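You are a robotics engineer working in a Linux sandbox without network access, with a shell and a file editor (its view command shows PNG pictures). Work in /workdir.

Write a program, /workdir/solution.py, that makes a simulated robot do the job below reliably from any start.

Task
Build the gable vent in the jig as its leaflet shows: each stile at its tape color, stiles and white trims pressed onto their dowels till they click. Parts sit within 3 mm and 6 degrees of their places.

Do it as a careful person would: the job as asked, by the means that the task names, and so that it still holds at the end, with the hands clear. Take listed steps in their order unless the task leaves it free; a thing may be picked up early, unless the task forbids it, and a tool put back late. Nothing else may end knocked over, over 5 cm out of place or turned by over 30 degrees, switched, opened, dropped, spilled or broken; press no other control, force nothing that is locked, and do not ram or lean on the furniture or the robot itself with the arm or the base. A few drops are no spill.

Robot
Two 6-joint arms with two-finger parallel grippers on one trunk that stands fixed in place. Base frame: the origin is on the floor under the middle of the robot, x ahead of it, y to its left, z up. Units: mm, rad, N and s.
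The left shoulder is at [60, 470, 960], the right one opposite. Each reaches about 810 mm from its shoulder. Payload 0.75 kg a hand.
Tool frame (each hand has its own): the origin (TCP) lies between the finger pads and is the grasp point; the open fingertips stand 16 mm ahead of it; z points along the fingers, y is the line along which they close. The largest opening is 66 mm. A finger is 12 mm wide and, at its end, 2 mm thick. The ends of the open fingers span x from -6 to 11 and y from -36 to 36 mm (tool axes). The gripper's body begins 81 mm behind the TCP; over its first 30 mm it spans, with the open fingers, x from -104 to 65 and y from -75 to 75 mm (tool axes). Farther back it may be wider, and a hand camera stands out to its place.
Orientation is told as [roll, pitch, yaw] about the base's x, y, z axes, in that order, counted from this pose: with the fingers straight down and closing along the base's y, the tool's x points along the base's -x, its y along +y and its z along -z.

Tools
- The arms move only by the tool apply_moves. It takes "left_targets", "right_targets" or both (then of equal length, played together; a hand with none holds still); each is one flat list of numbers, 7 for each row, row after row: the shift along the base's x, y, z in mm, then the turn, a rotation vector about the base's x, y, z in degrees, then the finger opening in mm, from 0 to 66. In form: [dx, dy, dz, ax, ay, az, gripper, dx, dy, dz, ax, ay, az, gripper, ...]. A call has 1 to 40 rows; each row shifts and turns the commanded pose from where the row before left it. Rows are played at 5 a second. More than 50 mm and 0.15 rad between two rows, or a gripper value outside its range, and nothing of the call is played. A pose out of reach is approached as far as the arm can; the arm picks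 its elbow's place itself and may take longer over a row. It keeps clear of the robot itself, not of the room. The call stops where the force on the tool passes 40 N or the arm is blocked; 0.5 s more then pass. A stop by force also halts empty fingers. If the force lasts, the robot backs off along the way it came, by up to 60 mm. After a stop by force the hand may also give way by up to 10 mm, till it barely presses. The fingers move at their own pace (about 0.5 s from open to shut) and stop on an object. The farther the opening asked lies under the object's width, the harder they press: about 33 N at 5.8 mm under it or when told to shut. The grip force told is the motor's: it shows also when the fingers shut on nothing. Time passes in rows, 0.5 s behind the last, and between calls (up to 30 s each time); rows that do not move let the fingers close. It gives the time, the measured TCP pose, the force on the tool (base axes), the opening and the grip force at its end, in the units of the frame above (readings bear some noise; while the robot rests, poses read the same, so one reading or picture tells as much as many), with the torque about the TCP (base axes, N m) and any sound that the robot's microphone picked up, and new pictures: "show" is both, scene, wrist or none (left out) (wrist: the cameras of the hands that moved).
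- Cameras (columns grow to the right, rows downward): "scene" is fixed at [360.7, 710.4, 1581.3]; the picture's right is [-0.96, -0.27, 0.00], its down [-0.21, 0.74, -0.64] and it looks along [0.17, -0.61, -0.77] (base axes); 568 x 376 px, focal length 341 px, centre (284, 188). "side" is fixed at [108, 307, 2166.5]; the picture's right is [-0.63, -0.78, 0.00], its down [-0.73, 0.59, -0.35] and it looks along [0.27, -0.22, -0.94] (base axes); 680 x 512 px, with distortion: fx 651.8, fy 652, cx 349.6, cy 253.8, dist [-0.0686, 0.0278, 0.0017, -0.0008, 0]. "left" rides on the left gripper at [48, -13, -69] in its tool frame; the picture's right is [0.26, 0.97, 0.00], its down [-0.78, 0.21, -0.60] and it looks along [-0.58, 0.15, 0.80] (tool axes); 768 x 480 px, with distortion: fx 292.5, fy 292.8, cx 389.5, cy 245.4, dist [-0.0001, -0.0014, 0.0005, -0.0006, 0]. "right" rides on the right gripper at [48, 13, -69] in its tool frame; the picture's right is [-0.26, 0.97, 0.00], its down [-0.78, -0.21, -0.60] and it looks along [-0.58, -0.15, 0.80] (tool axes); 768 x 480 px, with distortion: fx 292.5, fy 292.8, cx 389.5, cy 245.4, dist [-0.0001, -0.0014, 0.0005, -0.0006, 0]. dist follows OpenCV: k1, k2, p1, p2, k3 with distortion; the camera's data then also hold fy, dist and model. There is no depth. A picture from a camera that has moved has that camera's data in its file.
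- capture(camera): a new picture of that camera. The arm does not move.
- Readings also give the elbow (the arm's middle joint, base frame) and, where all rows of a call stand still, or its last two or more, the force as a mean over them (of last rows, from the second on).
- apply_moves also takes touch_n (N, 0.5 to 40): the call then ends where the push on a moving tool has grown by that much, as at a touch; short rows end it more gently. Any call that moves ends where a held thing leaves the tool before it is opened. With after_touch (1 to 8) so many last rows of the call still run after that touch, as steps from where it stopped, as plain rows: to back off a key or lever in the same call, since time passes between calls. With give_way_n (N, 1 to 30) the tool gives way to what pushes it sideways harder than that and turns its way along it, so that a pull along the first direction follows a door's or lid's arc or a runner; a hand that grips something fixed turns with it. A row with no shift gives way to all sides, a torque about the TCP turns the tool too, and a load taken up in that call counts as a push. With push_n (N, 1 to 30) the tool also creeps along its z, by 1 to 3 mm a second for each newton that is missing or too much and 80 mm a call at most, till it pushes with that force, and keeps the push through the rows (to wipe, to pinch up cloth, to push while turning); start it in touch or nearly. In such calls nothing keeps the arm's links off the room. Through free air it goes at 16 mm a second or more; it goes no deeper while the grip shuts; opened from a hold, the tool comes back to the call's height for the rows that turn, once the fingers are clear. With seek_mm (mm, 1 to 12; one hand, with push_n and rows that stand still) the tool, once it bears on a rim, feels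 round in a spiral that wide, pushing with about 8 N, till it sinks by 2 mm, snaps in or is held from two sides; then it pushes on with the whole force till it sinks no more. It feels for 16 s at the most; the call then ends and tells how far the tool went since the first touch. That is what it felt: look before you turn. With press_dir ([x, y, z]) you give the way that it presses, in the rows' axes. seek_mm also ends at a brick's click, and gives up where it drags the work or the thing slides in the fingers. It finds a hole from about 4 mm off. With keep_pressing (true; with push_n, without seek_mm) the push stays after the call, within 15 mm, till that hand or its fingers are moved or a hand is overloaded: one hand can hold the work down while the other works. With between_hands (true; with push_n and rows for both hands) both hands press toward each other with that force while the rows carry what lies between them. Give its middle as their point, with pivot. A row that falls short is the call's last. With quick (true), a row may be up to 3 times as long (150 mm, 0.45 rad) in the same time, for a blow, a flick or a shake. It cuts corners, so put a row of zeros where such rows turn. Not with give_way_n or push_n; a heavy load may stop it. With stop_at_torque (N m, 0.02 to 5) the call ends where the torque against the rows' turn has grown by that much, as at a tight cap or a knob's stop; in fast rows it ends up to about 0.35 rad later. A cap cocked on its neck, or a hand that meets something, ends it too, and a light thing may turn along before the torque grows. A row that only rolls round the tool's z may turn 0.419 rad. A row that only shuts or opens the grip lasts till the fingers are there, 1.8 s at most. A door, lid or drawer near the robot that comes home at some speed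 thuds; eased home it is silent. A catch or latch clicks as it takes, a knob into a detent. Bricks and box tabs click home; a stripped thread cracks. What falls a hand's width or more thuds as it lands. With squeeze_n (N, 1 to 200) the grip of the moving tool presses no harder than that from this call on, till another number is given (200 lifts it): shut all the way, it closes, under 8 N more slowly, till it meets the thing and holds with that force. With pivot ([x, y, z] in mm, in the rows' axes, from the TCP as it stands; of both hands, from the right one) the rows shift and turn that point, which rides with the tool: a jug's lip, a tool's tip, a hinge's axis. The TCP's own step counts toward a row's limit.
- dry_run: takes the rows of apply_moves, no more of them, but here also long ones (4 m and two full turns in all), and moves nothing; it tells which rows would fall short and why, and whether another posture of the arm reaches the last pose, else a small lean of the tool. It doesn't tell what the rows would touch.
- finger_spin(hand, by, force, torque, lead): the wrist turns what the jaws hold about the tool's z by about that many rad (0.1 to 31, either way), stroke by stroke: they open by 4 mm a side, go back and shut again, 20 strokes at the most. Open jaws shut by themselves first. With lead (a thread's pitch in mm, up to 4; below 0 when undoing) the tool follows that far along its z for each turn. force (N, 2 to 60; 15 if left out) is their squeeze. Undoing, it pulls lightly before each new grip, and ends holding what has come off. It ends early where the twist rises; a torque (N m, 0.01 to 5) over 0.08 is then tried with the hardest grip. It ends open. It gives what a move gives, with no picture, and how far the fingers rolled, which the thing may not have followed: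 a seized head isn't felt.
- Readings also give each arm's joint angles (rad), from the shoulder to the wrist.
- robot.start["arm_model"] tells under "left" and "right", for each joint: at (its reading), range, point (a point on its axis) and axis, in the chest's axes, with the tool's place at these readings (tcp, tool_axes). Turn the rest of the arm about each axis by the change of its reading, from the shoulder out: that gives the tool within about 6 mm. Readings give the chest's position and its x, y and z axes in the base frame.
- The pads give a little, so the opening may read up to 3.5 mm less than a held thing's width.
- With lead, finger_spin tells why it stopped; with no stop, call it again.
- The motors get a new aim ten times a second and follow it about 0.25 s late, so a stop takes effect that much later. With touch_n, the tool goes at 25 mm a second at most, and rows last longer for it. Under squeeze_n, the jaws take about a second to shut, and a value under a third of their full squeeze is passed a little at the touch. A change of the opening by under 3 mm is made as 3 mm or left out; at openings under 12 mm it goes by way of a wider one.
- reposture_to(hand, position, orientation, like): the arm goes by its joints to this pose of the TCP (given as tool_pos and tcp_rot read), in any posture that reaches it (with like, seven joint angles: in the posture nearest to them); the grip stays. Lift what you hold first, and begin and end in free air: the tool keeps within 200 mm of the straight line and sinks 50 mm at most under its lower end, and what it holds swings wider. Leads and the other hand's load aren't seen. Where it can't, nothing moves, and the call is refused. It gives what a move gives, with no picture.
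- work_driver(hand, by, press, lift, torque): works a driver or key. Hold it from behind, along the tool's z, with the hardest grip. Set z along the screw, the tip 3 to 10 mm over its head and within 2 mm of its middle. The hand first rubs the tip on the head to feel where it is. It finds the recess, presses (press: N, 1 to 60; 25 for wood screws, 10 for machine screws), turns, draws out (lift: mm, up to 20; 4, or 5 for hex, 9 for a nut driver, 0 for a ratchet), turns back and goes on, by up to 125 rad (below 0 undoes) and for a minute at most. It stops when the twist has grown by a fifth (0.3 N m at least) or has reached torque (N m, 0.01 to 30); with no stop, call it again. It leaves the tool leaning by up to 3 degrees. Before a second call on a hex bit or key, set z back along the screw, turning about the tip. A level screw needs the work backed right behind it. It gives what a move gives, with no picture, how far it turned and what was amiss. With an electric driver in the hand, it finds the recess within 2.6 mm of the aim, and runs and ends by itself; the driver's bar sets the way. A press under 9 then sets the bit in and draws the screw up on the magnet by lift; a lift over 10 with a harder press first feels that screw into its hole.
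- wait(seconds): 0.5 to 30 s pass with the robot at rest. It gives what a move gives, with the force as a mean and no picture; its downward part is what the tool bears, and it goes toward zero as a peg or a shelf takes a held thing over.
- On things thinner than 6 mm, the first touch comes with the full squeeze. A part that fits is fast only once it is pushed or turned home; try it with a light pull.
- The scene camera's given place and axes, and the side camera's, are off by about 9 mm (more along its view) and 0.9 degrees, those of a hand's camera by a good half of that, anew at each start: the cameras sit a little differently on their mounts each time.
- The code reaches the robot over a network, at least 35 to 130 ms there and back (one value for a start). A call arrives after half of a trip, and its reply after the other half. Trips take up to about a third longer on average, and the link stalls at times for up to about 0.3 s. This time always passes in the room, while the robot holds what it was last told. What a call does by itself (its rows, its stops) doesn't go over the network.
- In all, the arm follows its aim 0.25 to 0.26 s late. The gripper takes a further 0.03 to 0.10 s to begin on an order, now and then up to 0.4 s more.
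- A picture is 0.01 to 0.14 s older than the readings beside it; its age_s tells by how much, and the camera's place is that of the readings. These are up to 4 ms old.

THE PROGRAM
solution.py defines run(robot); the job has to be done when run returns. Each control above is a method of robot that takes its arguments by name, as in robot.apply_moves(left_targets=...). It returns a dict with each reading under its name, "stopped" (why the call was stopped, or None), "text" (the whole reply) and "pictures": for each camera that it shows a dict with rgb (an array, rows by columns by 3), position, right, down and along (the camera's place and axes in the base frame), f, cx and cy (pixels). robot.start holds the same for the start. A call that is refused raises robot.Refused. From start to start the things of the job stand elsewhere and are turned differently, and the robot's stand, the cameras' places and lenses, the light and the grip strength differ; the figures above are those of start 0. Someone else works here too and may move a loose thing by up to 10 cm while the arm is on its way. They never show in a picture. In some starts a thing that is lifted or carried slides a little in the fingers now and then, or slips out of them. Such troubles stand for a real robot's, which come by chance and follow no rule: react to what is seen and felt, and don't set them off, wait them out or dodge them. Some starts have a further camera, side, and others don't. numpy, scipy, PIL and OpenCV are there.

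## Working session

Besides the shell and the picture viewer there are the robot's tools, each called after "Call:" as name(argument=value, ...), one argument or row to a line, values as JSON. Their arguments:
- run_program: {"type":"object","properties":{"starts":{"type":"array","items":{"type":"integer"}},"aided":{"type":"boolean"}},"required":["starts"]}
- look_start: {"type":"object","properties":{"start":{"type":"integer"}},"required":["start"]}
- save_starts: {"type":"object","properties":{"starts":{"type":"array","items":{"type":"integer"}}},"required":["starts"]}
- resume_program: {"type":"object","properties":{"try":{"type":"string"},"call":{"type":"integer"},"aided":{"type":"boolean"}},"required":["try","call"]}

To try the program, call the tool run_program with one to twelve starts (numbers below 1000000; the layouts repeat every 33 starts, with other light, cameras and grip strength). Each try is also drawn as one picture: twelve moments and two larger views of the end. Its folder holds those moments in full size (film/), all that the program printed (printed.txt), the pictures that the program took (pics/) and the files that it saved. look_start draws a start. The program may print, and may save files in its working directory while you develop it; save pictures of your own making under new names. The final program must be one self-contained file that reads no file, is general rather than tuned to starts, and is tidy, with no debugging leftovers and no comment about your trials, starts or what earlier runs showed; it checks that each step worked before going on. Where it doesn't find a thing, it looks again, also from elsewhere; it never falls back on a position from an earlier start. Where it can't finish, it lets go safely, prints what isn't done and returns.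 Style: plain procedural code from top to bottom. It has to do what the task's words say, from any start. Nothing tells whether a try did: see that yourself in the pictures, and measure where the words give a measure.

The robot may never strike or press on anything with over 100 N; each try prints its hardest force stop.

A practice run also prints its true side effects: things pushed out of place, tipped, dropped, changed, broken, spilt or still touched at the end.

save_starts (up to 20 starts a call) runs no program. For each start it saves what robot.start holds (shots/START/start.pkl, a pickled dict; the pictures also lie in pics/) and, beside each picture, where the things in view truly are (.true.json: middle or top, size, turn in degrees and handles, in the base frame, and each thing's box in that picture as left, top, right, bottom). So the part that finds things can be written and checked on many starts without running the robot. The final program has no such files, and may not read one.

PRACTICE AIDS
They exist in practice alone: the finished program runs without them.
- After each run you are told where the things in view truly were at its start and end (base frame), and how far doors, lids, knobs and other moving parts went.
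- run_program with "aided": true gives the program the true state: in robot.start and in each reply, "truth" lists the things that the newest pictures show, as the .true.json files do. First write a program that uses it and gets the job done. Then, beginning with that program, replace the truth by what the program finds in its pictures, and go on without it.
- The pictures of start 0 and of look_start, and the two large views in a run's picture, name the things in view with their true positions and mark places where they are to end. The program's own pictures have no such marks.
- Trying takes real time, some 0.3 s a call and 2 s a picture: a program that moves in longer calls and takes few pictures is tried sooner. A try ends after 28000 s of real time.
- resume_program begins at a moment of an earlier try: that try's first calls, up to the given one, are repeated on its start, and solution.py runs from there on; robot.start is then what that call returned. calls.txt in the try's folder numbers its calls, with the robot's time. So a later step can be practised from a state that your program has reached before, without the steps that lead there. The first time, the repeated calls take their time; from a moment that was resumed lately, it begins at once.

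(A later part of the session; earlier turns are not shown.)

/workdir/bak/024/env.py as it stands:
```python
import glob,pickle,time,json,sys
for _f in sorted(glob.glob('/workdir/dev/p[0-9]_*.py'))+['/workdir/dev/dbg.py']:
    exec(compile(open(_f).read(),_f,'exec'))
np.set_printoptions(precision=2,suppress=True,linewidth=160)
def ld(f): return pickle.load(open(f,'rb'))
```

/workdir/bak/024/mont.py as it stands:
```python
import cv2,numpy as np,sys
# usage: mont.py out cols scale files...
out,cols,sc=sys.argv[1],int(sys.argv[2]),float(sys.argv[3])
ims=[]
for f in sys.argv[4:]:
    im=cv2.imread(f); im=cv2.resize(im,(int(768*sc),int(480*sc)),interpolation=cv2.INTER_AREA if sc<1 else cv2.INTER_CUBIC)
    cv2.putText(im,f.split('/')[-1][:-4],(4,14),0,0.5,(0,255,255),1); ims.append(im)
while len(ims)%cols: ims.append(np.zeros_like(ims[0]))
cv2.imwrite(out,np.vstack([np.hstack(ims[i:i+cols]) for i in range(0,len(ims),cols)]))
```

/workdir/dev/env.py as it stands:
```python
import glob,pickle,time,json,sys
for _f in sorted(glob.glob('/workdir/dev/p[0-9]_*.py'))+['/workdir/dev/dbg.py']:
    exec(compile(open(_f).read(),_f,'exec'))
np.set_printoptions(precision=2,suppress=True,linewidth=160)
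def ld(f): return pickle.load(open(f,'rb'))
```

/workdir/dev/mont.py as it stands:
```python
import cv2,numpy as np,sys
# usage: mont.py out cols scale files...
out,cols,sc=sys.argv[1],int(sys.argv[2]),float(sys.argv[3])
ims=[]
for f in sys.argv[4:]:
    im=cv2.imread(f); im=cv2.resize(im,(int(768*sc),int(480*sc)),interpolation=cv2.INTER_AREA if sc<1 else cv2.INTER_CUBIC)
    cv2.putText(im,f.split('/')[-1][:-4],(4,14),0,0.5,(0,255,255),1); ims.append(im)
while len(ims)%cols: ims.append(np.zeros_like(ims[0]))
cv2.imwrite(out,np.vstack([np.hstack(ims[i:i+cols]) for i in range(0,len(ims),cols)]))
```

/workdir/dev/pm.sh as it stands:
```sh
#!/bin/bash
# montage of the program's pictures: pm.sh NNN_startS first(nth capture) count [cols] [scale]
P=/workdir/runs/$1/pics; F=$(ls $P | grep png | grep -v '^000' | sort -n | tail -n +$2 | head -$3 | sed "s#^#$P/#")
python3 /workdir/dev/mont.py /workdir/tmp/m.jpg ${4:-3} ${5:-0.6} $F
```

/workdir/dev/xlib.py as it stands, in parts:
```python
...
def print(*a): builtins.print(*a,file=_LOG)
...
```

View /workdir/tmp/m.jpg

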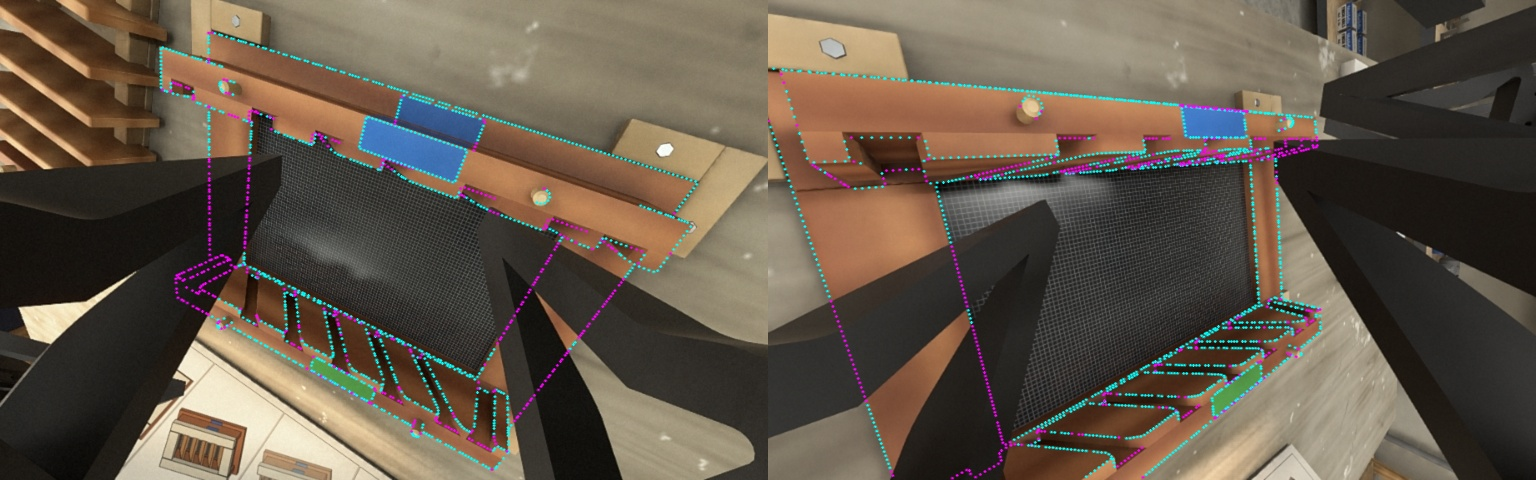

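```bash
cd /workdir && awk '$4=="capture"{n++} $2>1070 && $2<1200 {printf "%d:%s:%s%s ",$1,$2,substr($4,1,1),($4=="capture"?n:"")}' runs/033_start229/calls.txt
```

```text
577:1071.1:a 578:1073.2:a 579:1075.0:a 580:1076.7:r 581:1079.9:a 582:1080.0:c162 583:1082.3:a 584:1082.3:c163 585:1086.6:a 586:1086.7:c164 587:1090.3:a 588:1090.4:c165 589:1091.7:a 590:1092.5:a 591:1094.4:a 592:1095.8:a 593:1098.2:a 594:1099.3:a 595:1104.1:a 596:1105.2:a 597:1106.1:a 598:1106.2:c166 599:1109.0:a 600:1111.7:a 601:1113.1:a 602:1113.2:c167 603:1115.1:a 604:1115.9:a 605:1116.0:c168 606:1116.1:c169 607:1117.4:a 608:1118.2:a 609:1118.9:a 610:1119.7:a 611:1120.5:a 612:1121.9:a 613:1122.0:c170 614:1122.0:c171 615:1140.2:a 616:1140.3:c172 617:1140.4:c173 618:1142.4:a 619:1144.2:a 620:1145.3:r 621:1146.7:a 622:1147.9:a 623:1149.6:a 624:1152.6:a 625:1154.8:a 626:1156.6:a 627:1158.3:r 628:1162.9:a 629:1163.9:a 630:1163.9:c174 631:1165.9:a 632:1172.1:a 633:1173.2:a 634:1173.3:c175 635:1180.6:a 636:1180.7:c176 637:1183.7:a 638:1183.8:c177 639:1185.0:a 640:1187.0:a 641:1188.4:a 642:1190.8:a 643:1191.8:a 
```

```bash
cd /workdir && dev/pm.sh 033_start229 166 12; awk '$4=="capture"{n++} $2>1190 && $2<1330 {printf "%d:%s:%s%s ",$1,$2,substr($4,1,1),($4=="capture"?n:"")}' runs/033_start229/calls.txt
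```

```text
642:1190.8:a 643:1191.8:a 644:1200.4:a 645:1205.0:a 646:1206.2:a 647:1206.2:c178 648:1209.7:a 649:1209.8:c179 650:1212.6:a 651:1213.5:a 652:1214.3:a 653:1215.1:a 654:1215.9:a 655:1215.9:c180 656:1216.0:c181 657:1217.4:a 658:1218.2:a 659:1218.9:a 660:1219.7:a 661:1220.5:a 662:1221.5:a 663:1221.6:c182 664:1221.7:c183 665:1239.1:a 666:1239.2:c184 667:1239.3:c185 668:1241.3:a 669:1243.0:a 670:1244.0:r 671:1246.1:a 672:1246.9:r 673:1248.3:a 674:1249.3:a 675:1250.0:a 676:1250.8:a 677:1251.8:a 678:1252.6:r 679:1254.0:a 680:1254.8:a 681:1255.6:a 682:1256.4:a 683:1257.2:a 684:1260.2:a 685:1261.5:r 686:1263.3:a 687:1263.4:c186 688:1265.2:r 689:1267.2:a 690:1267.3:c187 691:1269.5:r 692:1272.5:a 693:1273.3:r 694:1275.9:a 695:1275.9:c188 696:1277.5:a 697:1277.6:c189 698:1280.6:a 699:1280.7:c190 700:1284.6:a 701:1284.6:c191 702:1289.7:r 703:1290.5:a 704:1291.3:r 705:1294.9:a 706:1295.0:c192 707:1296.9:a 708:1296.9:c193 709:1300.2:a 710:1300.3:c194 711:1303.2:a 712:1303.3:c195 713:1308.3:r 714:1309.1:a 715:1310.0:r 716:1313.9:a 717:1314.0:c196 718:1315.5:a 719:1315.5:c197 720:1319.2:a 721:1319.3:c198 722:1323.5:a 723:1323.6:c199 724:1328.5:r 725:1329.3:a 
```

View /workdir/tmp/m.jpg

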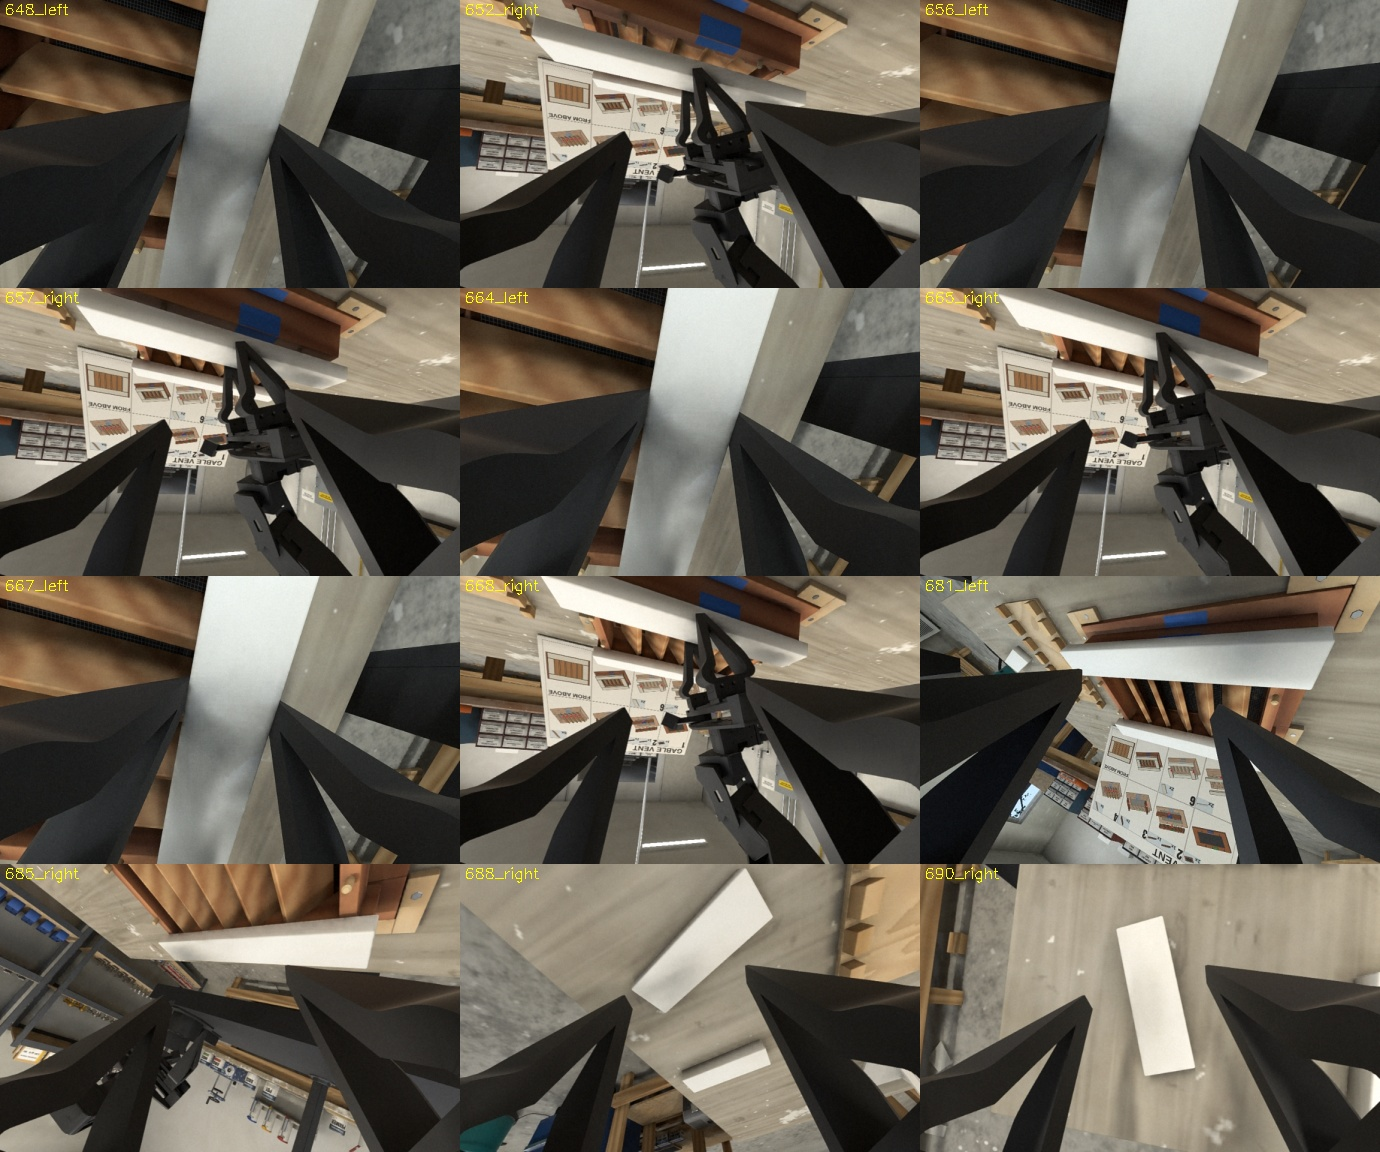

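```bash
cd /workdir && dev/pm.sh 033_start229 178 12
```

```text
(no output)
```

View /workdir/tmp/m.jpg

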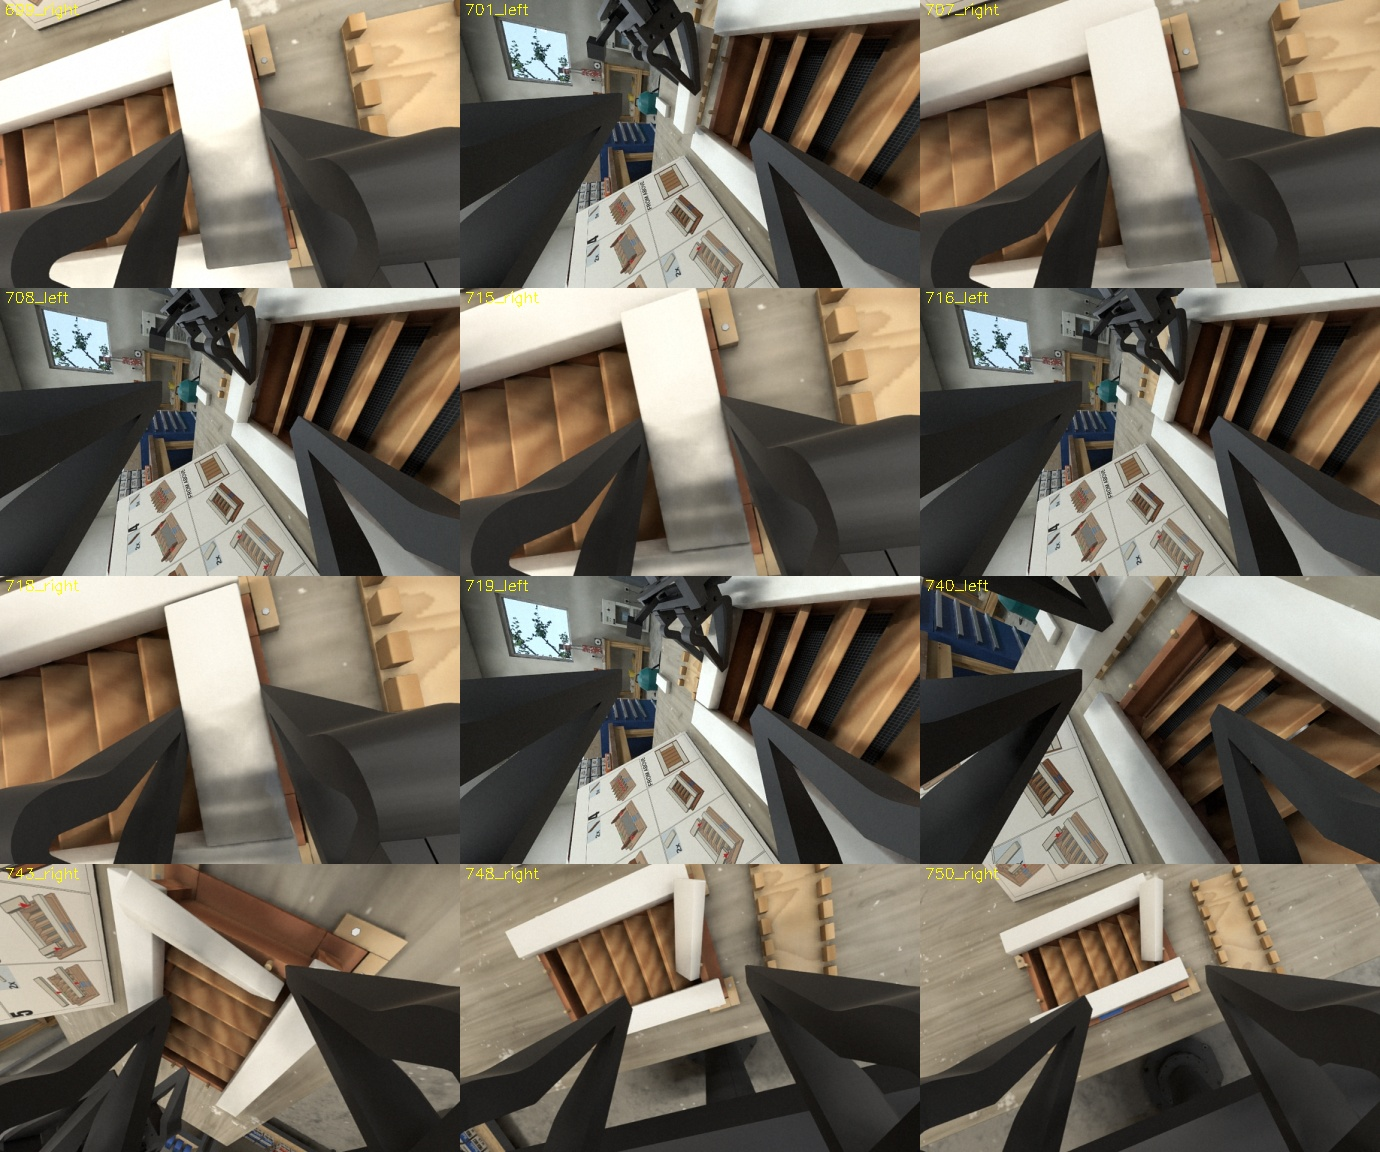

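```bash
cd /workdir && P=runs/033_start229/pics; python3 dev/mont.py tmp/m.jpg 2 0.95 $P/718_right.png $P/719_left.png $P/740_left.png $P/743_right.png; cat dev/p8_plan.py
```

```text
# ---------------------------------------------------------------- where the parts go

def make_seat(kind, T, depth, clicks=False):
    """A place in the frame's axes. The part goes in along its own z, and is guided over the last `depth` mm."""
    return Bag(kind=kind, T=T, depth=depth, clicks=clicks, part=None, tries=0, snaps=0, pushes=0)


def leaflet_steps():
    """The seats, step by step; within a step the ones that others would hinder come first."""
    top, across = FRAME_H + STILE_H, spin(EZ, 90)
    slot = shift(0, 0, FRAME_H) @ spin(EY, -SLAT_LEAN) @ shift(0, 0, 4 * np.tan(np.radians(SLAT_LEAN))) @ across
    return [
        [make_seat(kind, shift(0, y, FRAME_H), 14.0, True) for kind, y in (("green stile", 79), ("blue stile", -79))],
        [make_seat("end board", shift(x, 0, FRAME_H) @ across, STILE_H) for x in (END_SLOT_X, -END_SLOT_X)],
        [make_seat("slat", shift(x, 0, 0) @ slot, 57.5) for x in SLOT_X[::-1]],
        [make_seat("long trim", shift(0, y, top), DOWEL_H, True) for y in (DOWEL_Y, -DOWEL_Y)],
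        [make_seat("short trim", shift(x, 0, top) @ across, DOWEL_H, True) for x in (END_SLOT_X, -END_SLOT_X)]]


def twins(kind):
    """Turns after which a part looks and fits the same."""
    middle = (SHAPES[kind].lo + SHAPES[kind].hi) / 2
    axes = [] if "stile" in kind else [EX, EY, EZ] if kind == "slat" else [EZ]
    return [np.eye(4)] + [shift(middle) @ spin(axis, 180) @ shift(-middle) for axis in axes]


# ---------------------------------------------------------------- ways to hold a part

def grasp_at(tip, approach, closing, width, cost):
    """The grasp with the fingertips at a point, and the same with the hand turned round."""
    return [(pose(np.column_stack([np.cross(y, approach), y, approach]), tip - FINGER_TIP * approach), width, cost)
            for y in (closing, -closing)]


def face_grasps(shape, closing, angles, step):
    """Grasps on two opposite faces; `closing` is the part's axis between them."""
    size, middle, up = shape.hi - shape.lo, (shape.lo + shape.hi) / 2, 3 - closing
    weight = 4.5e-6 * size.prod()
    rows = []
    for angle in np.radians(angles):
        approach = np.sin(angle) * EX - np.cos(angle) * np.eye(3)[up]
        for depth in (28.0, 17.0) if size[up] > 40 and np.cos(angle) > 0.5 and closing == 1 else (min(28.0, size[up] - 4),):
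            rise = -np.cos(angle) * (depth - size[up] / 2)
            length = min(30.0, (size[up] / 2 - rise * np.sign(np.cos(angle))) / max(abs(np.cos(angle)), 0.01))
            for x in np.arange(-6, 7) * step:
                tip = middle + (x + 0.5 * length * approach[0]) * EX + rise * np.eye(3)[up]
                strain = weight * abs(x) / (5.5 * length + 44)
                if max(abs(tip[0]), abs(x) + 0.5 * length * abs(approach[0])) < size[0] / 2 - 7 and strain < 0.9:
                    cost = 8 * strain ** 2 + abs(x) / 80 + (30 - length) / 20 + 0.6 * (depth < 20)
                    rows += grasp_at(tip, approach, np.eye(3)[closing], size[closing], cost)
    return rows


def dowel_grasps(shape):
    """Grasps on a dowel, which leave the hand free to lean any way."""
    rows = []
    for lo, hi in shape.boxes[1:]:
        for bearing in np.radians(np.arange(0, 360, 15)):
            for lean in np.radians([35, 50, 62]):
                level = np.array([np.cos(bearing), np.sin(bearing), 0])
                approach = np.sin(lean) * level - np.cos(lean) * EZ
                tip = np.r_[(lo + hi)[:2] / 2, lo[2] + 1.5 + 5 * np.sin(lean)] + 4 * level
                strain = 4.5e-6 * (shape.hi - shape.lo).prod() * abs(tip[0]) * (abs(level[0]) / 60 + 1 / 260)
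                if strain < 0.9:
                    rows += grasp_at(tip, approach, np.cross(EZ, level), 6.0, 5 + 8 * strain ** 2)
    return rows


def make_grasps(kind):
    shape = SHAPES[kind]
    step = 20.0 if shape.hi[0] > 100 else 18.0
    rows = face_grasps(shape, 1, list(range(-70, 71, 10)) + [90, -90, 120, -120, 150, -150, 180], step)
    rows += [(T, width, cost + 1) for T, width, cost in face_grasps(shape, 2, range(0, 360, 30), 2 * step)]
    rows += dowel_grasps(shape)
    T, width, cost = (np.array(column) for column in zip(*rows))
    keep = box_clearance(placed_balls(T, BODY_BALLS), boxes_of([make_body(kind)])) > 6
    return Bag(T=T[keep], width=width[keep], cost=cost[keep], penalty=np.zeros((2, keep.sum())), passes=None)


def grasp_distances(grasps, T):
    return (np.linalg.norm(grasps.T[:, :3, 3] - T[:3, 3], axis=1)
            + 50 * np.linalg.norm(grasps.T[:, :3, :3] - T[:3, :3], axis=(1, 2)))


def grasps_of(world, kind):
    if kind not in world.grasps:
        world.grasps[kind] = make_grasps(kind)
    return world.grasps[kind]


# ---------------------------------------------------------------- planning the way from hand to hand

FINGER_GAP = 4.0
BACK_OFF = 45.0


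def posture_cost(q, slack):
    """Joints near their ends cost, and so does a stretched elbow, at which the arm is hard to steer."""
    room = leeway(q)
    cost = 2.5 * ramp(-room, -0.22, 0) ** 2 + ramp(np.abs(q[..., 3]), 1.2, 2.9) + 1.5 * ramp(-q[..., 2], -0.95, -0.42)
    return np.where(room > -slack, cost, np.inf)


def reach_cost(arm, tools, *others, slack=0.0):
    """Joint readings and cost for tool poses from which the tool also has to glide to the other poses."""
    q = joints_for(arm, tools)
    cost = posture_cost(q, slack)
    for other in others:
        beside = joints_for(arm, other)
        cost = np.where(np.abs(beside - q).max(-1) < 0.7, np.maximum(cost, posture_cost(beside, slack)), np.inf)
    return q, cost


def hand_room(world, arm, q, openings, but):
    """Room round the empty hand and its arm; the hand's body counts as a little larger than it is."""
    room = np.zeros(len(q))
    for opening in np.unique(openings):
        hand = np.vstack([finger_balls(opening), BODY_BALLS + (0, 0, 0, 5)])
        for rows in np.array_split(np.flatnonzero(openings == opening), len(q) // 1500 + 1):
            room[rows] = room_clearance(world, arm_balls(arm, q[rows], hand), but) if len(rows) else 0
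    return room


def raised(tools, height):
    """Tool poses moved upwards without moving across the pads."""
    closing = tools[..., :3, 1]
    moved = tools.copy()
    moved[..., :3, 3] += height * unit(EZ - closing * closing[..., 2:])
    return moved


def resting_costs(world, arm, part, poses, tight=False):
    """Cost of each grasp for taking the part up from, or setting it down at, each of these poses.

    A tight grasp, on the way to which the fingers may brush something, is a last resort."""
    grasps = grasps_of(world, part.kind)
    tools = np.array(poses)[:, None] @ grasps.T
    q, cost = reach_cost(arm, tools, raised(tools, 40), tools @ shift(0, 0, -BACK_OFF))
    ok = np.isfinite(cost) & (tools[..., 2, 2] < -0.2) & (np.abs(tools[..., 2, 1]) < 0.6)
    openings = np.broadcast_to(np.minimum(grasps.width + 2 * FINGER_GAP, WIDE_OPEN), ok.shape)
    room, least = np.full(ok.shape, np.inf), -6.0 if tight else 0.3
    for height in (0, 14, 30):
        room[ok] = np.minimum(room[ok], hand_room(world, arm, joints_for(arm, raised(tools[ok], height)), openings[ok], [part]))
        ok &= room > least
    return np.where(ok, cost + 1.5 * ramp(-room, -2.2, 0) + (room < 0.3) * (50 + 60 * (room < -3) + 6 * ramp(-room, 0, 6)), np.inf)


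def entries(seat):
    """The ways to leave a part in its seat, as (tilt, height, cost).

    A long part that no hand can hold level over its dowels is hung on their tips, tilted towards the robot."""
    heights = (1.0, 4.0) if seat.clicks else np.arange(2, seat.depth - 18, 6)
    tilts = {"long trim": (6, 12, 18, 24), "green stile": (6, 12), "blue stile": (6, 12)}.get(seat.kind, ())
    return ([(0, h, 2.5 * h / seat.depth) for h in heights]
            + [(side * t, seat.depth - 5.0, 3 + t / 5) for t in tilts for side in (-1, 1)])


def tilted(world, seat, tilt):
    return world.frame.T @ seat.T @ shift(0, 0, seat.depth) @ spin(EX, tilt) @ shift(0, 0, -seat.depth)


def seating_costs(world, arm, part, seat, grasps, slack=0.0):
    """For each grasp: the cost of seating the part, with the twin and tilt to use and the height at which to let go."""
    best = Bag(cost=np.full(len(grasps.T), np.inf), entry=np.zeros((len(grasps.T), 3)))
    for k, twin in enumerate(twins(part.kind)):
        for tilt, height, extra in entries(seat):
            place = tilted(world, seat, tilt)
            tools, over = (place @ shift(0, 0, h) @ twin @ grasps.T for h in (height, seat.depth + 10))
            q, cost = reach_cost(arm, tools, over, tools @ shift(0, 0, -BACK_OFF), slack=slack)
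            rows = np.flatnonzero((cost + extra < best.cost) & (tools[:, :3, 2] @ place[:3, 2] < 3 * slack - 0.2))
            room = hand_room(world, arm, q[rows], grasps.width[rows] + 6, [part])
            cost[rows] += extra + 4 * ramp(-room, -1, 1)
            rows = rows[(room > 1 - 80 * slack) & (cost[rows] < best.cost[rows])]
            best.cost[rows], best.entry[rows] = cost[rows], (k, tilt, height)
    return best


def rough_hand(opening):
    fingers = [(0, side * (opening / 2 + 0.18 * (FINGER_TIP - z)), z, 6 + 0.24 * (FINGER_TIP - z))
               for side in (-1, 1) for z in (10, -4, -22, -46)]
    return np.vstack([fingers, BODY_BALLS[[0, 2, 4, 5, 7, 9, 10, 12]] + (0, 0, 0, 8)])


def as_seated(world, poses):
    """Which of these poses are about level and lie along the frame."""
    return (poses[:, 2, 2] > 0.99) & (poses[:, :3, 0] @ world.frame.T[:3, 0] > 0.93)


def find_passes(world, kind):
    """Which left grasp can take over from which right one, and at which poses of the part."""
    grasps, count = grasps_of(world, kind), 700
    x = world.frame.T[0, 3]
    poses = np.tile(np.eye(4), (count, 1, 1))
    poses[:, :3, :3] = Rotation.from_quat(world.dice.normal(size=(count, 4))).as_matrix()
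    poses[::10, :3, :3] = world.frame.T[:3, :3] @ turns(2, world.dice.uniform(-0.3, 0.3, count // 10))
    poses[:, :3, 3] = world.dice.uniform((x - 90, -120, 880), (x + 20, 120, 990), (count, 3))
    poses = poses @ shift(-(SHAPES[kind].lo + SHAPES[kind].hi) / 2)
    poses = poses[placed_balls(poses, part_balls(SHAPES[kind]))[..., 2].min(1) > 850]
    tools = poses[:, None] @ grasps.T
    usable = (carry_tools(tools, -120)[..., 2] > 890) & (as_seated(world, poses)[:, None] | ~may_swivel(kind, grasps.width))
    fits = [usable & (leeway(joints_for(arm, tools)) > 0.12) for arm in world.arms]
    ways = fits[0].T.astype(np.float32) @ fits[1].astype(np.float32)
    hands = np.array([placed_balls(T, rough_hand(min(w + 20, WIDE_OPEN))) for T, w in zip(grasps.T, grasps.width)], np.float32)
    hands[..., :3] -= hands[..., :3].mean((0, 1))
    room = np.full(ways.shape, -1.0)
    for i in range(len(hands)):
        room[i, ways[i] > 1] = ball_clearance(hands[ways[i] > 1], hands[i]) if (ways[i] > 1).any() else []
    return Bag(poses=poses, fits=fits, cost=np.where(room > 6, 3 + 3 / np.maximum(ways, 1) + ramp(-room, -16, -6), np.inf))


def carry_tools(tools, z):
    return tools[..., :3, 3] + z * tools[..., :3, 2]


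def free_places(world, part, rests, count):
    """Poses in which the part could be set down on the table, clear of everything."""
    x, balls = world.frame.T[0, 3], part_balls(part.shape)
    poses = np.array([flat(x + dx, y, 0, yaw) @ rest for rest in rests
                      for dx in (-80, -20, 40) for y in range(-540, 541, 60) for yaw in range(0, 360, 30)])
    spots = placed_balls(poses, balls)
    good = (box_clearance(spots, boxes_of(standing(world, [part]))) > 22) & (spots[..., 0].min(1) > table_edge(world))
    return world.dice.permutation(poses[good])[:count]


def plan_ways(world, part, seat, by_table):
    """For each arm and grasp: what it costs to get the part seated from there, directly or after a change of grasp."""
    grasps = grasps_of(world, part.kind)
    if grasps.passes is None:
        grasps.passes = find_passes(world, part.kind)
    holding = grasps.cost + grasps.penalty
    direct = np.array([seating_costs(world, arm, part, seat, grasps).cost for arm in world.arms]) + 2 * holding
    ways = Bag(cost=direct.copy(), holding=holding, regrasp=np.full(holding.shape, np.inf),
               move=np.full(holding.shape, "", object), choice=np.zeros(holding.shape, int))

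    def offer(a, move, costs):
        total = costs.min(1) + holding[a]
        better = total < ways.regrasp[a]
        ways.regrasp[a, better], ways.move[a, better], ways.choice[a, better] = total[better], move, costs.argmin(1)[better]
        ways.cost[a] = np.minimum(direct[a], ways.regrasp[a])

    ways.places = free_places(world, part, resting_poses(part.kind)[:1], 260) if by_table else []
    resting = [resting_costs(world, arm, part, ways.places) for arm in world.arms] if len(ways.places) else None
    for _ in range(3):
        offer(0, "pass", grasps.passes.cost + ways.cost[1])
        offer(1, "pass", grasps.passes.cost.T + ways.cost[0])
        if resting is not None:
            onward = np.min([(resting[a] + ways.cost[a]).min(1) for a in (0, 1)], 0)
            for a in (0, 1):
                offer(a, "set down", resting[a].T + onward + 4)
    return ways


def above_table(part):
    """The part's pose, lifted if it was measured as lying lower than the table."""
    return shift(0, 0, max(0, TABLE_Z - corners_of(part)[:, 2].min())) @ part.T


def skewed_poses(part):
    """The part's pose and, with their costs, poses into which closing fingers would turn it on the table."""
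    free = part.rack is None and "stile" not in part.kind and corners_of(part)[:, 2].max() < TABLE_Z + 24
    skews = (0, -14, 14, -27, 27) if free else (0,)
    centre = middle_of(part)
    return [shift(centre) @ spin(EZ, skew) @ shift(-centre) @ above_table(part) for skew in skews], np.abs(skews) / 4.0


def plan_pick(world, parts, ways):
    """The cheapest way to take up one of the parts."""
    best = Bag(cost=np.inf)
    for part in parts:
        poses, extra = skewed_poses(part)
        for a, arm in enumerate(world.arms):
            costs = resting_costs(world, arm, part, poses, True) + ways.cost[a] + extra[:, None]
            k, g = np.unravel_index(np.argmin(costs), costs.shape)
            if costs[k, g] < best.cost:
                best = Bag(step="pick up", cost=costs[k, g], part=part, arm=arm, grasp=g, skew=heading(poses[k] @ inv(part.T)))
    return best
```

View /workdir/tmp/m.jpg

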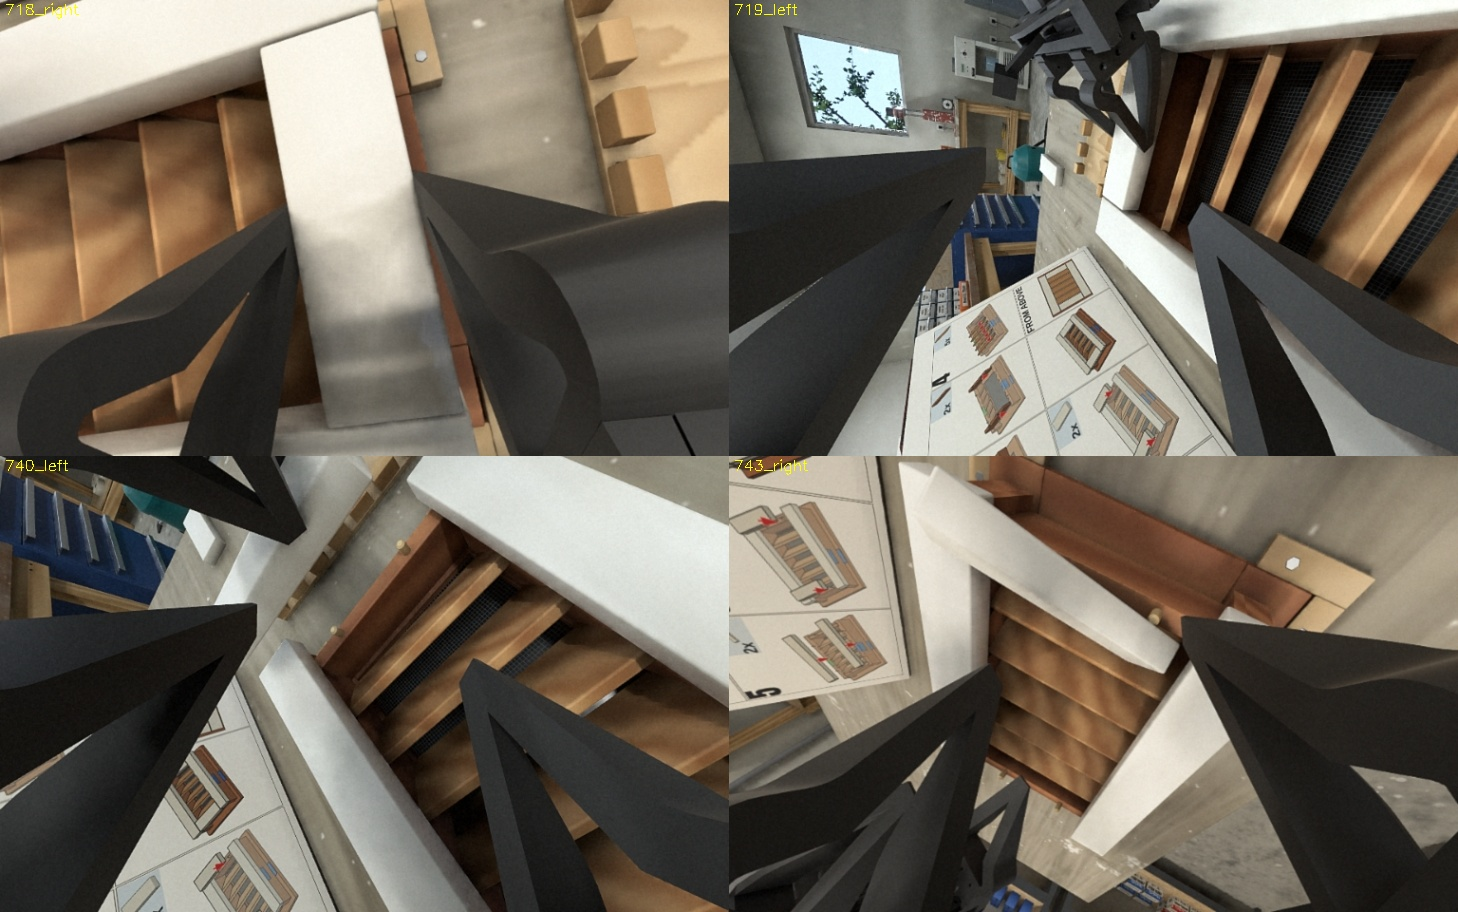

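```bash
cd /workdir && awk '/MARK seat10/{p=1} p' runs/032_start184/log.txt | grep -v " search \| guess" | cut -c1-210 | head -75
```

```text
MARK seat10 714
  plan short trim right w40x-0a-40 2.8 pick up 714
   218 fit short trim right 0.76 154 0.76 154 0.23
      resting short trim [ 0.4 -0.6 -0.5 -0.3 -0.5 -0.1] [0.77] True
   219 fit short trim right 1.0 162 0.87 316 0.72
   220 fit short trim right 0.76 154 0.87 316 0.72
      resting short trim [1.  0.8 0.2 0.  0.3 0.3] [1.   0.77] True
      holes -0.00969696 0.1
      closed right 39.1 of 40.0 squeeze 32.9
  plan short trim right w40x-0a-40 2.8 put in 725
      entry 1.0 0.0 1.0
   221 fit short trim right 0.83 60 0.66 130 11.21
   222 fit short trim left 0.56 70 0.66 130 11.21
      hold change [32.5  0.8 -0.   1.3  2.4 -0. ]
   223 fit short trim right 0.89 85 0.76 137 8.56
   224 fit short trim left 0.61 52 0.76 137 8.56
      hold change [-32.5  -0.6   0.2  -0.1   2.3   0.6]
      seen at [-30.3  -1.3  20.3 -30.3  -0.6  17.5]
      felt [-20.2  18.9   9.2 -20.3  22.3   9.6] [-21.6  -7.4  13.1]
   225 fit short trim right 0.42 46 0.44 93 17.86
   226 fit short trim left 0.47 47 0.44 93 17.86
short trim: the short trim is not seen in the hand
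SETBACK 745 226 [([455.0, -18.0, 817.0], -4, [794.0, 839.0]), ([525.0, -390.0, 749.0], 179, [740.0, 758.0])]
  plan short trim right w40x1a50 7.5 put in 747
      entry 0.0 0.0 1.0
   227 fit short trim right 0.23 17 0.42 81 9.61
   228 fit short trim left 0.53 64 0.42 81 9.61
   229 fit short trim right 0.24 18 0.44 86 2.79
   230 fit short trim left 0.57 68 0.44 86 2.79
      hold change [40.9 -1.7  0.5 -0.9 -0.5  0.1]
   231 fit short trim right 0.99 69 0.84 128 15.01
   232 fit short trim left 0.71 59 0.84 128 15.01
      hold change [-47.9   0.    2.8  -1.1  17.6  -2.2]
      seen at [-45.8   2.   32.4 -50.   -1.5   6.3]
      felt [ 1.8 -0.4  7.5  1.8 -0.4  8.1] [-1.5 -1.9  2.9]
   233 fit short trim right 0.85 61 0.87 119 15.74
   234 fit short trim left 0.89 58 0.87 119 15.74
      hold change [-1.7  0.3  2.4 -0.6  4.   0.4]
      seen at [ 0.2 -0.4 12.9  0.   0.2  7.5]
  >> 767 the right tool went since the first touch: [-1.8, -1.3, -2.9]
   235 fit short trim right 0.93 68 0.94 127 11.9
   236 fit short trim left 0.95 59 0.94 127 11.9
      hold change [ 1.3  0.7  0.1 -0.3 -4.4  1.4]
      seen at [-0.4  0.1  3.  -0.4 -1.1  1.7]
      push at 0 cost 0.5 lean 12
      press right 4 [1.4 2.  4.5] [-0.2 -4.9 -3.8  1.4 -0.1  0.4] [3.  2.7 4.7]
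      press right 26 [-4.9 -4.3 23. ] [-6.1 -8.6 11.9  4.2 -0.7 -0.2] [ 4.2 11.8 -9.7]
      press right 1 [3.  3.7 4.4] [-4.7 -1.5 10.1  3.  -1.   0.2] [-0.5  6.  -9.5]
   237 fit short trim left 0.37 51 0.24 71 10.44
   238 fit short trim right 0.12 20 0.24 71 10.44
short trim: the short trim is not seen in its seat
SETBACK 793 238 [([495.0, -71.0, 841.0], -50, [825.0, 856.0]), ([525.0, -390.0, 749.0], 179, [740.0, 758.0])]
   again short trim True [495.95 -75.72 781.62] -36.4768345487775
  plan short trim right w40x-18a150 8.0 pick up 806
   247 fit short trim right 0.95 141 0.95 141 0.63
      resting short trim [-0.2 -0.3 -0.   1.3  0.2 -0.1] [0.95] True
   248 fit short trim right 0.99 122 0.98 265 0.91
   249 fit short trim right 0.97 143 0.98 265 0.91
      resting short trim [-0.4  1.1 -0.3  0.6 -0.  -0.1] [0.98 0.97] True
      holes 0.1 -0.01796794
short trim: the short trim lies the other way up
SETBACK 810 249 [([497.0, -78.0, 782.0], -37, [740.0, 823.0]), ([525.0, -390.0, 749.0], 179, [740.0, 758.0])]
  plan short trim right w40x-0a30 2.9 pick up 811
   250 fit short trim right 0.99 178 0.99 178 0.06
      resting short trim [-0.   0.8 -0.5 -0.1  0.2 -0.1] [0.99] True
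   251 fit short trim right 0.96 109 0.98 287 0.35
   252 fit short trim right 0.99 178 0.98 287 0.35
      resting short trim [ 0.6 -0.1  0.5  0.  -0.1  0. ] [0.97 0.99] True
      holes -0.013721228 0.1
      closed right 39.1 of 40.0 squeeze 33.5
  plan short trim right w40x-0a30 2.9 put in 821
      entry 0.0 0.0 1.0
   253 fit short trim right 0.79 63 0.63 135 4.52
   254 fit short trim left 0.53 72 0.63 135 4.52
      hold change [ 1.1  0.4 -0.   0.8  0.3  0. ]
```

```bash
cd /workdir && cat tmp/t52.py; R=runs/032_start184; python3 dev/mont.py tmp/m.jpg 2 0.9 $R/v221_fit.jpg $R/v222_fit.jpg $R/v237_fit.jpg $R/v238_fit.jpg
```

```text
__name__='x'
exec(open('/workdir/tmp/t42.py').read())
def dump_fit(*a): pass
def run1(fn):
    f,V,B=loadf(fn); [setattr(v,"arm",Bag(side="")) for v in V]; p=f['prior']
    if 'about' not in p: return
    part=B[0]; G=pose(p['axes'],p['about']); tool=f['starts'][0]@G
    op=min(v['opening'] for v in f['views'])
    arm=Bag(held=part,hold=inv(G),width=6 if op<5.6 else op+1,opening=op)
    global tool_at
    tool_at=lambda a,q=None: tool
    w=Bag(arms=[arm],fixtures=B[1:],parts=[part],dice=np.random.default_rng(0),note=lambda *a:None,n=0)
    t=time.time(); g=likely_slips(w,arm,V); t1=time.time()-t
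    starts=[f['starts'][0]]+g; far,turn=gap(*starts[:2])
    anchors=B[1:1+f['anchors']]
    told=[v.T for v in V]; m0=fit_from(w,part,starts[:1],V,p,anchors,0.72); T0=part.T
    for v,T in zip(V,told): v.T=T
    m=fit_from(w,part,starts,V,p,anchors,0.72 if far+turn<8 else 0.93)
    if m<0.6: m=fit_from(w,part,[part.T,likely_slide(w,part,V)],V,p,anchors,0.93)
    print('DIFF' if sum(gap(T0,part.T))>3 else 'far' if far+turn>8 else 'ok',round(m0,2),fn[5:],part.kind,len(V),'guess',err6(g[0],starts[0]),'fit',err6(part.T,starts[0]),round(m,2),round(t1,2),round(time.time()-t,2))
for fn in sys.argv[1:]: run1(fn)
```

View /workdir/tmp/m.jpg

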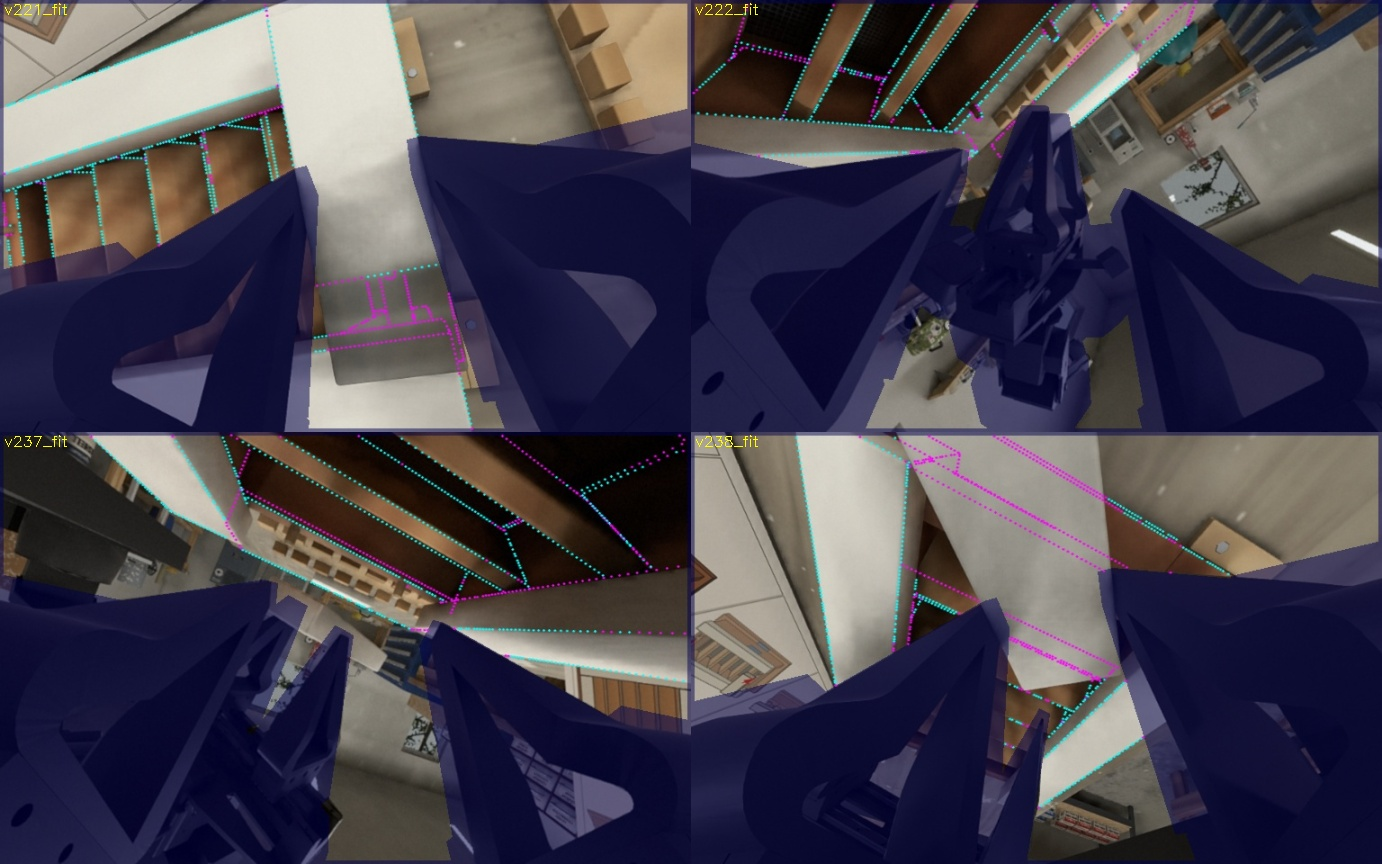

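```bash
cd /workdir && python3 - <<'E'
import glob,re,numpy as np
tot=0
for f in sorted(glob.glob('runs/03[012]_*/log.txt')):
    L=open(f).read().split('\n'); rows=[]
    for i,l in enumerate(L):
        if 'hold change' in l:
            v=np.array(l.split('[')[1].rstrip(']').split(),float); tot+=1
            j=i-1; p=L[j].split(); 
            while ' fit ' in L[j-1] and L[j-1].split()[-3:]==p[-3:]: j-=1
            if np.abs(v[:3]).max()>9 or np.abs(v[3:]).max()>12: rows.append(f"{L[j].split()[0]}:{p[2][:5]}{p[3][0]} {v[0]:.0f},{v[2]:.0f},{v[4]:.0f}° s{p[-3]}")
    print(f[5:-8],' | '.join(rows))
print(tot)
E
cat runs/03[12]_*/log.txt | grep ">>" | sed 's/>> [0-9]*//; s/\[[^]]*\]//g; s/[0-9.]\+/N/g; s/left\|right/S/g' | sort | uniq -c | sort -rn | cut -c1-220 | head -12; cat tmp/t42.py | head -30
```

```text
030_start100 
030_start102 193:endb 0,6,0° s0.75 | 195:endb -1,18,-0° s0.66 | 199:endb 1,4,-0° s0.73 | 288:slatr 19,1,0° s0.91
030_start105 
030_start110 236:endb -8,5,14° s0.81 | 244:endb -5,5,13° s0.83 | 260:endb -6,6,16° s0.75 | 264:endb -6,5,16° s0.82 | 268:endb -6,5,18° s0.82 | 272:endb -5,5,15° s0.74 | 288:endb -6,2,18° s0.82 | 292:endb -6,2,18° s0.89 | 296:endb -7,3,18° s0.79 | 300:endb 18,-8,18° s0.56 | 304:endb -25,0,-0° s0.88 | 328:endb -4,-0,13° s0.79 | 344:endb -7,-1,16° s0.87 | 348:endb -10,-2,14° s0.77 | 560:slatr -7,4,16° s0.78 | 564:slatr -6,2,15° s0.75 | 580:slatr -10,2,23° s0.79 | 584:slatr -14,3,25° s0.77 | 595:slatl -9,-14,14° s0.93 | 603:slatr 6,34,-41° s0.86 | 614:slatr -7,2,17° s0.89 | 618:slatr -6,1,14° s0.87 | 634:slatr -14,1,17° s0.95 | 650:slatr -11,-3,16° s0.91 | 666:slatr -16,-4,26° s0.89 | 702:slatr -6,5,15° s0.88 | 718:slatr -7,2,16° s0.95
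031_start136 
031_start137 
031_start139 222:longt -64,0,0° s0.87 | 227:longt 25,-3,4° s0.92 | 244:shortt 51,1,-0° s0.8 | 248:shortt -34,9,-54° s0.63
031_start144 221:shortt 2,-12,-2° s0.66
031_start157 
031_start158 
031_start162 
031_start164 
032_start169 
032_start180 
032_start182 
032_start183 
032_start184 221:shortt 32,-0,2° s0.66 | 223:shortt -32,0,2° s0.76 | 229:shortt 41,0,-0° s0.44 | 231:shortt -48,3,18° s0.84
032_start185 167:slatr 7,-20,-8° s0.82
032_start191 
1187
    833    stops so far: N, the hardest at N N
     64    heard: snap
     30    the S tool went since the first touch:  | stopped in row N (S hand): it sank and bears again, or is held from two sides; the commanded pose is now the measured one
      6    heard: snap | stops so far: N, the hardest at N N
      5    the S tool went since the first touch:  | stops so far: N, the hardest at N N | stopped in row N (S hand): it sank and bears again, or is held from two sides; the commanded pose is now the measured one
      5    the S tool went since the first touch: 
      4    stopped in row N (S hand): the held thing S the tool; the commanded pose is now the measured one
      3    the S tool went since the first touch:  | heard: snap | stopped in row N (S hand): it sank and bears again, or is held from two sides; the commanded pose is now the measured one
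      2    the S tool went since the first touch:  | heard: snap | stops so far: N, the hardest at N N | stopped in row N (S hand): it sank and bears again, or is held from two sides; the commanded pose is now the measur
      1    stops so far: N, the hardest at N N | stopped in row N (S hand): the force on the tool passed its limit at N N (the readings are from after the stop); the commanded pose is now the measured one
      1    heard: snap, snap | stops so far: N, the hardest at N N
      1    heard: snap | stops so far: N, the hardest at N N | stopped in row N (S hand): the force on the tool passed its limit at N N (the readings are from after the stop); the commanded pose is now the measured one
exec(open('/workdir/dev/env.py').read())
def loadf(fn):
    f=ld(fn); V=[]
    for v in f['views']:
        rgb=cv2.imdecode(v['rgb'],1); L=v['lens']; T=v['T']
        view=make_view(dict(rgb=rgb,f=L['fx'],fy=L['fy'],cx=L['cx'],cy=L['cy'],dist=L['dist'],right=T[:3,0],down=T[:3,1],along=T[:3,2],position=T[:3,3]))
        view.free=np.unpackbits(v['free'])[:view.h*view.w].reshape(view.h,view.w).astype(np.float32); V.append(view)
    return f,V,[make_body(k,T) for k,T in f['bodies']]
def hole_darkness(views, part, z):
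    x = 80.0 if part.kind == "long trim" else 35.0
    ring = np.array([(np.cos(a), np.sin(a), 0) for a in np.arange(12) * np.pi / 6])
    spots = np.array([(s * x + dx, dy, z) for s in (-1, 1) for dx in (-3, 0, 3) for dy in (-2, 0, 2)])
    points = carry(part.T, spots[:, None] + np.vstack([1.2 * ring, 9 * ring]))
    dips = []
    for view in views:
        eye = unit(carry(inv(part.T), view.T[:3, 3]) - spots)[:, 2] * (1 if z else -1)
        pixels, depth = project(view, view.T, points)
        light = sample(view.light, pixels)
        seen = (eye > 0.3) & (sample(view.free, pixels).min(1) > 0.99) & (depth.min(1) > 20)
        dip = np.where(seen, np.percentile(light[:, 12:], 15, axis=1) - light[:, :12].mean(1), -np.inf).reshape(2, -1).max(1)
        dips += list(dip[np.isfinite(dip)])
    return np.array(dips)
if __name__=='__main__':
  for fn in sorted(glob.glob('/workdir/runs/02[456]_*/f*.pkl')):
    if 'trim' not in ld(fn)['bodies'][0][0]: continue
    f,V,B=loadf(fn); a,b=hole_darkness(V,B[0],18),hole_darkness(V,B[0],0)
    if len(b) or (len(a) and a.max()>0.06): print(fn[14:],B[0].kind,round(B[0].T[2,3]),'top',a,'bottom',b)
```

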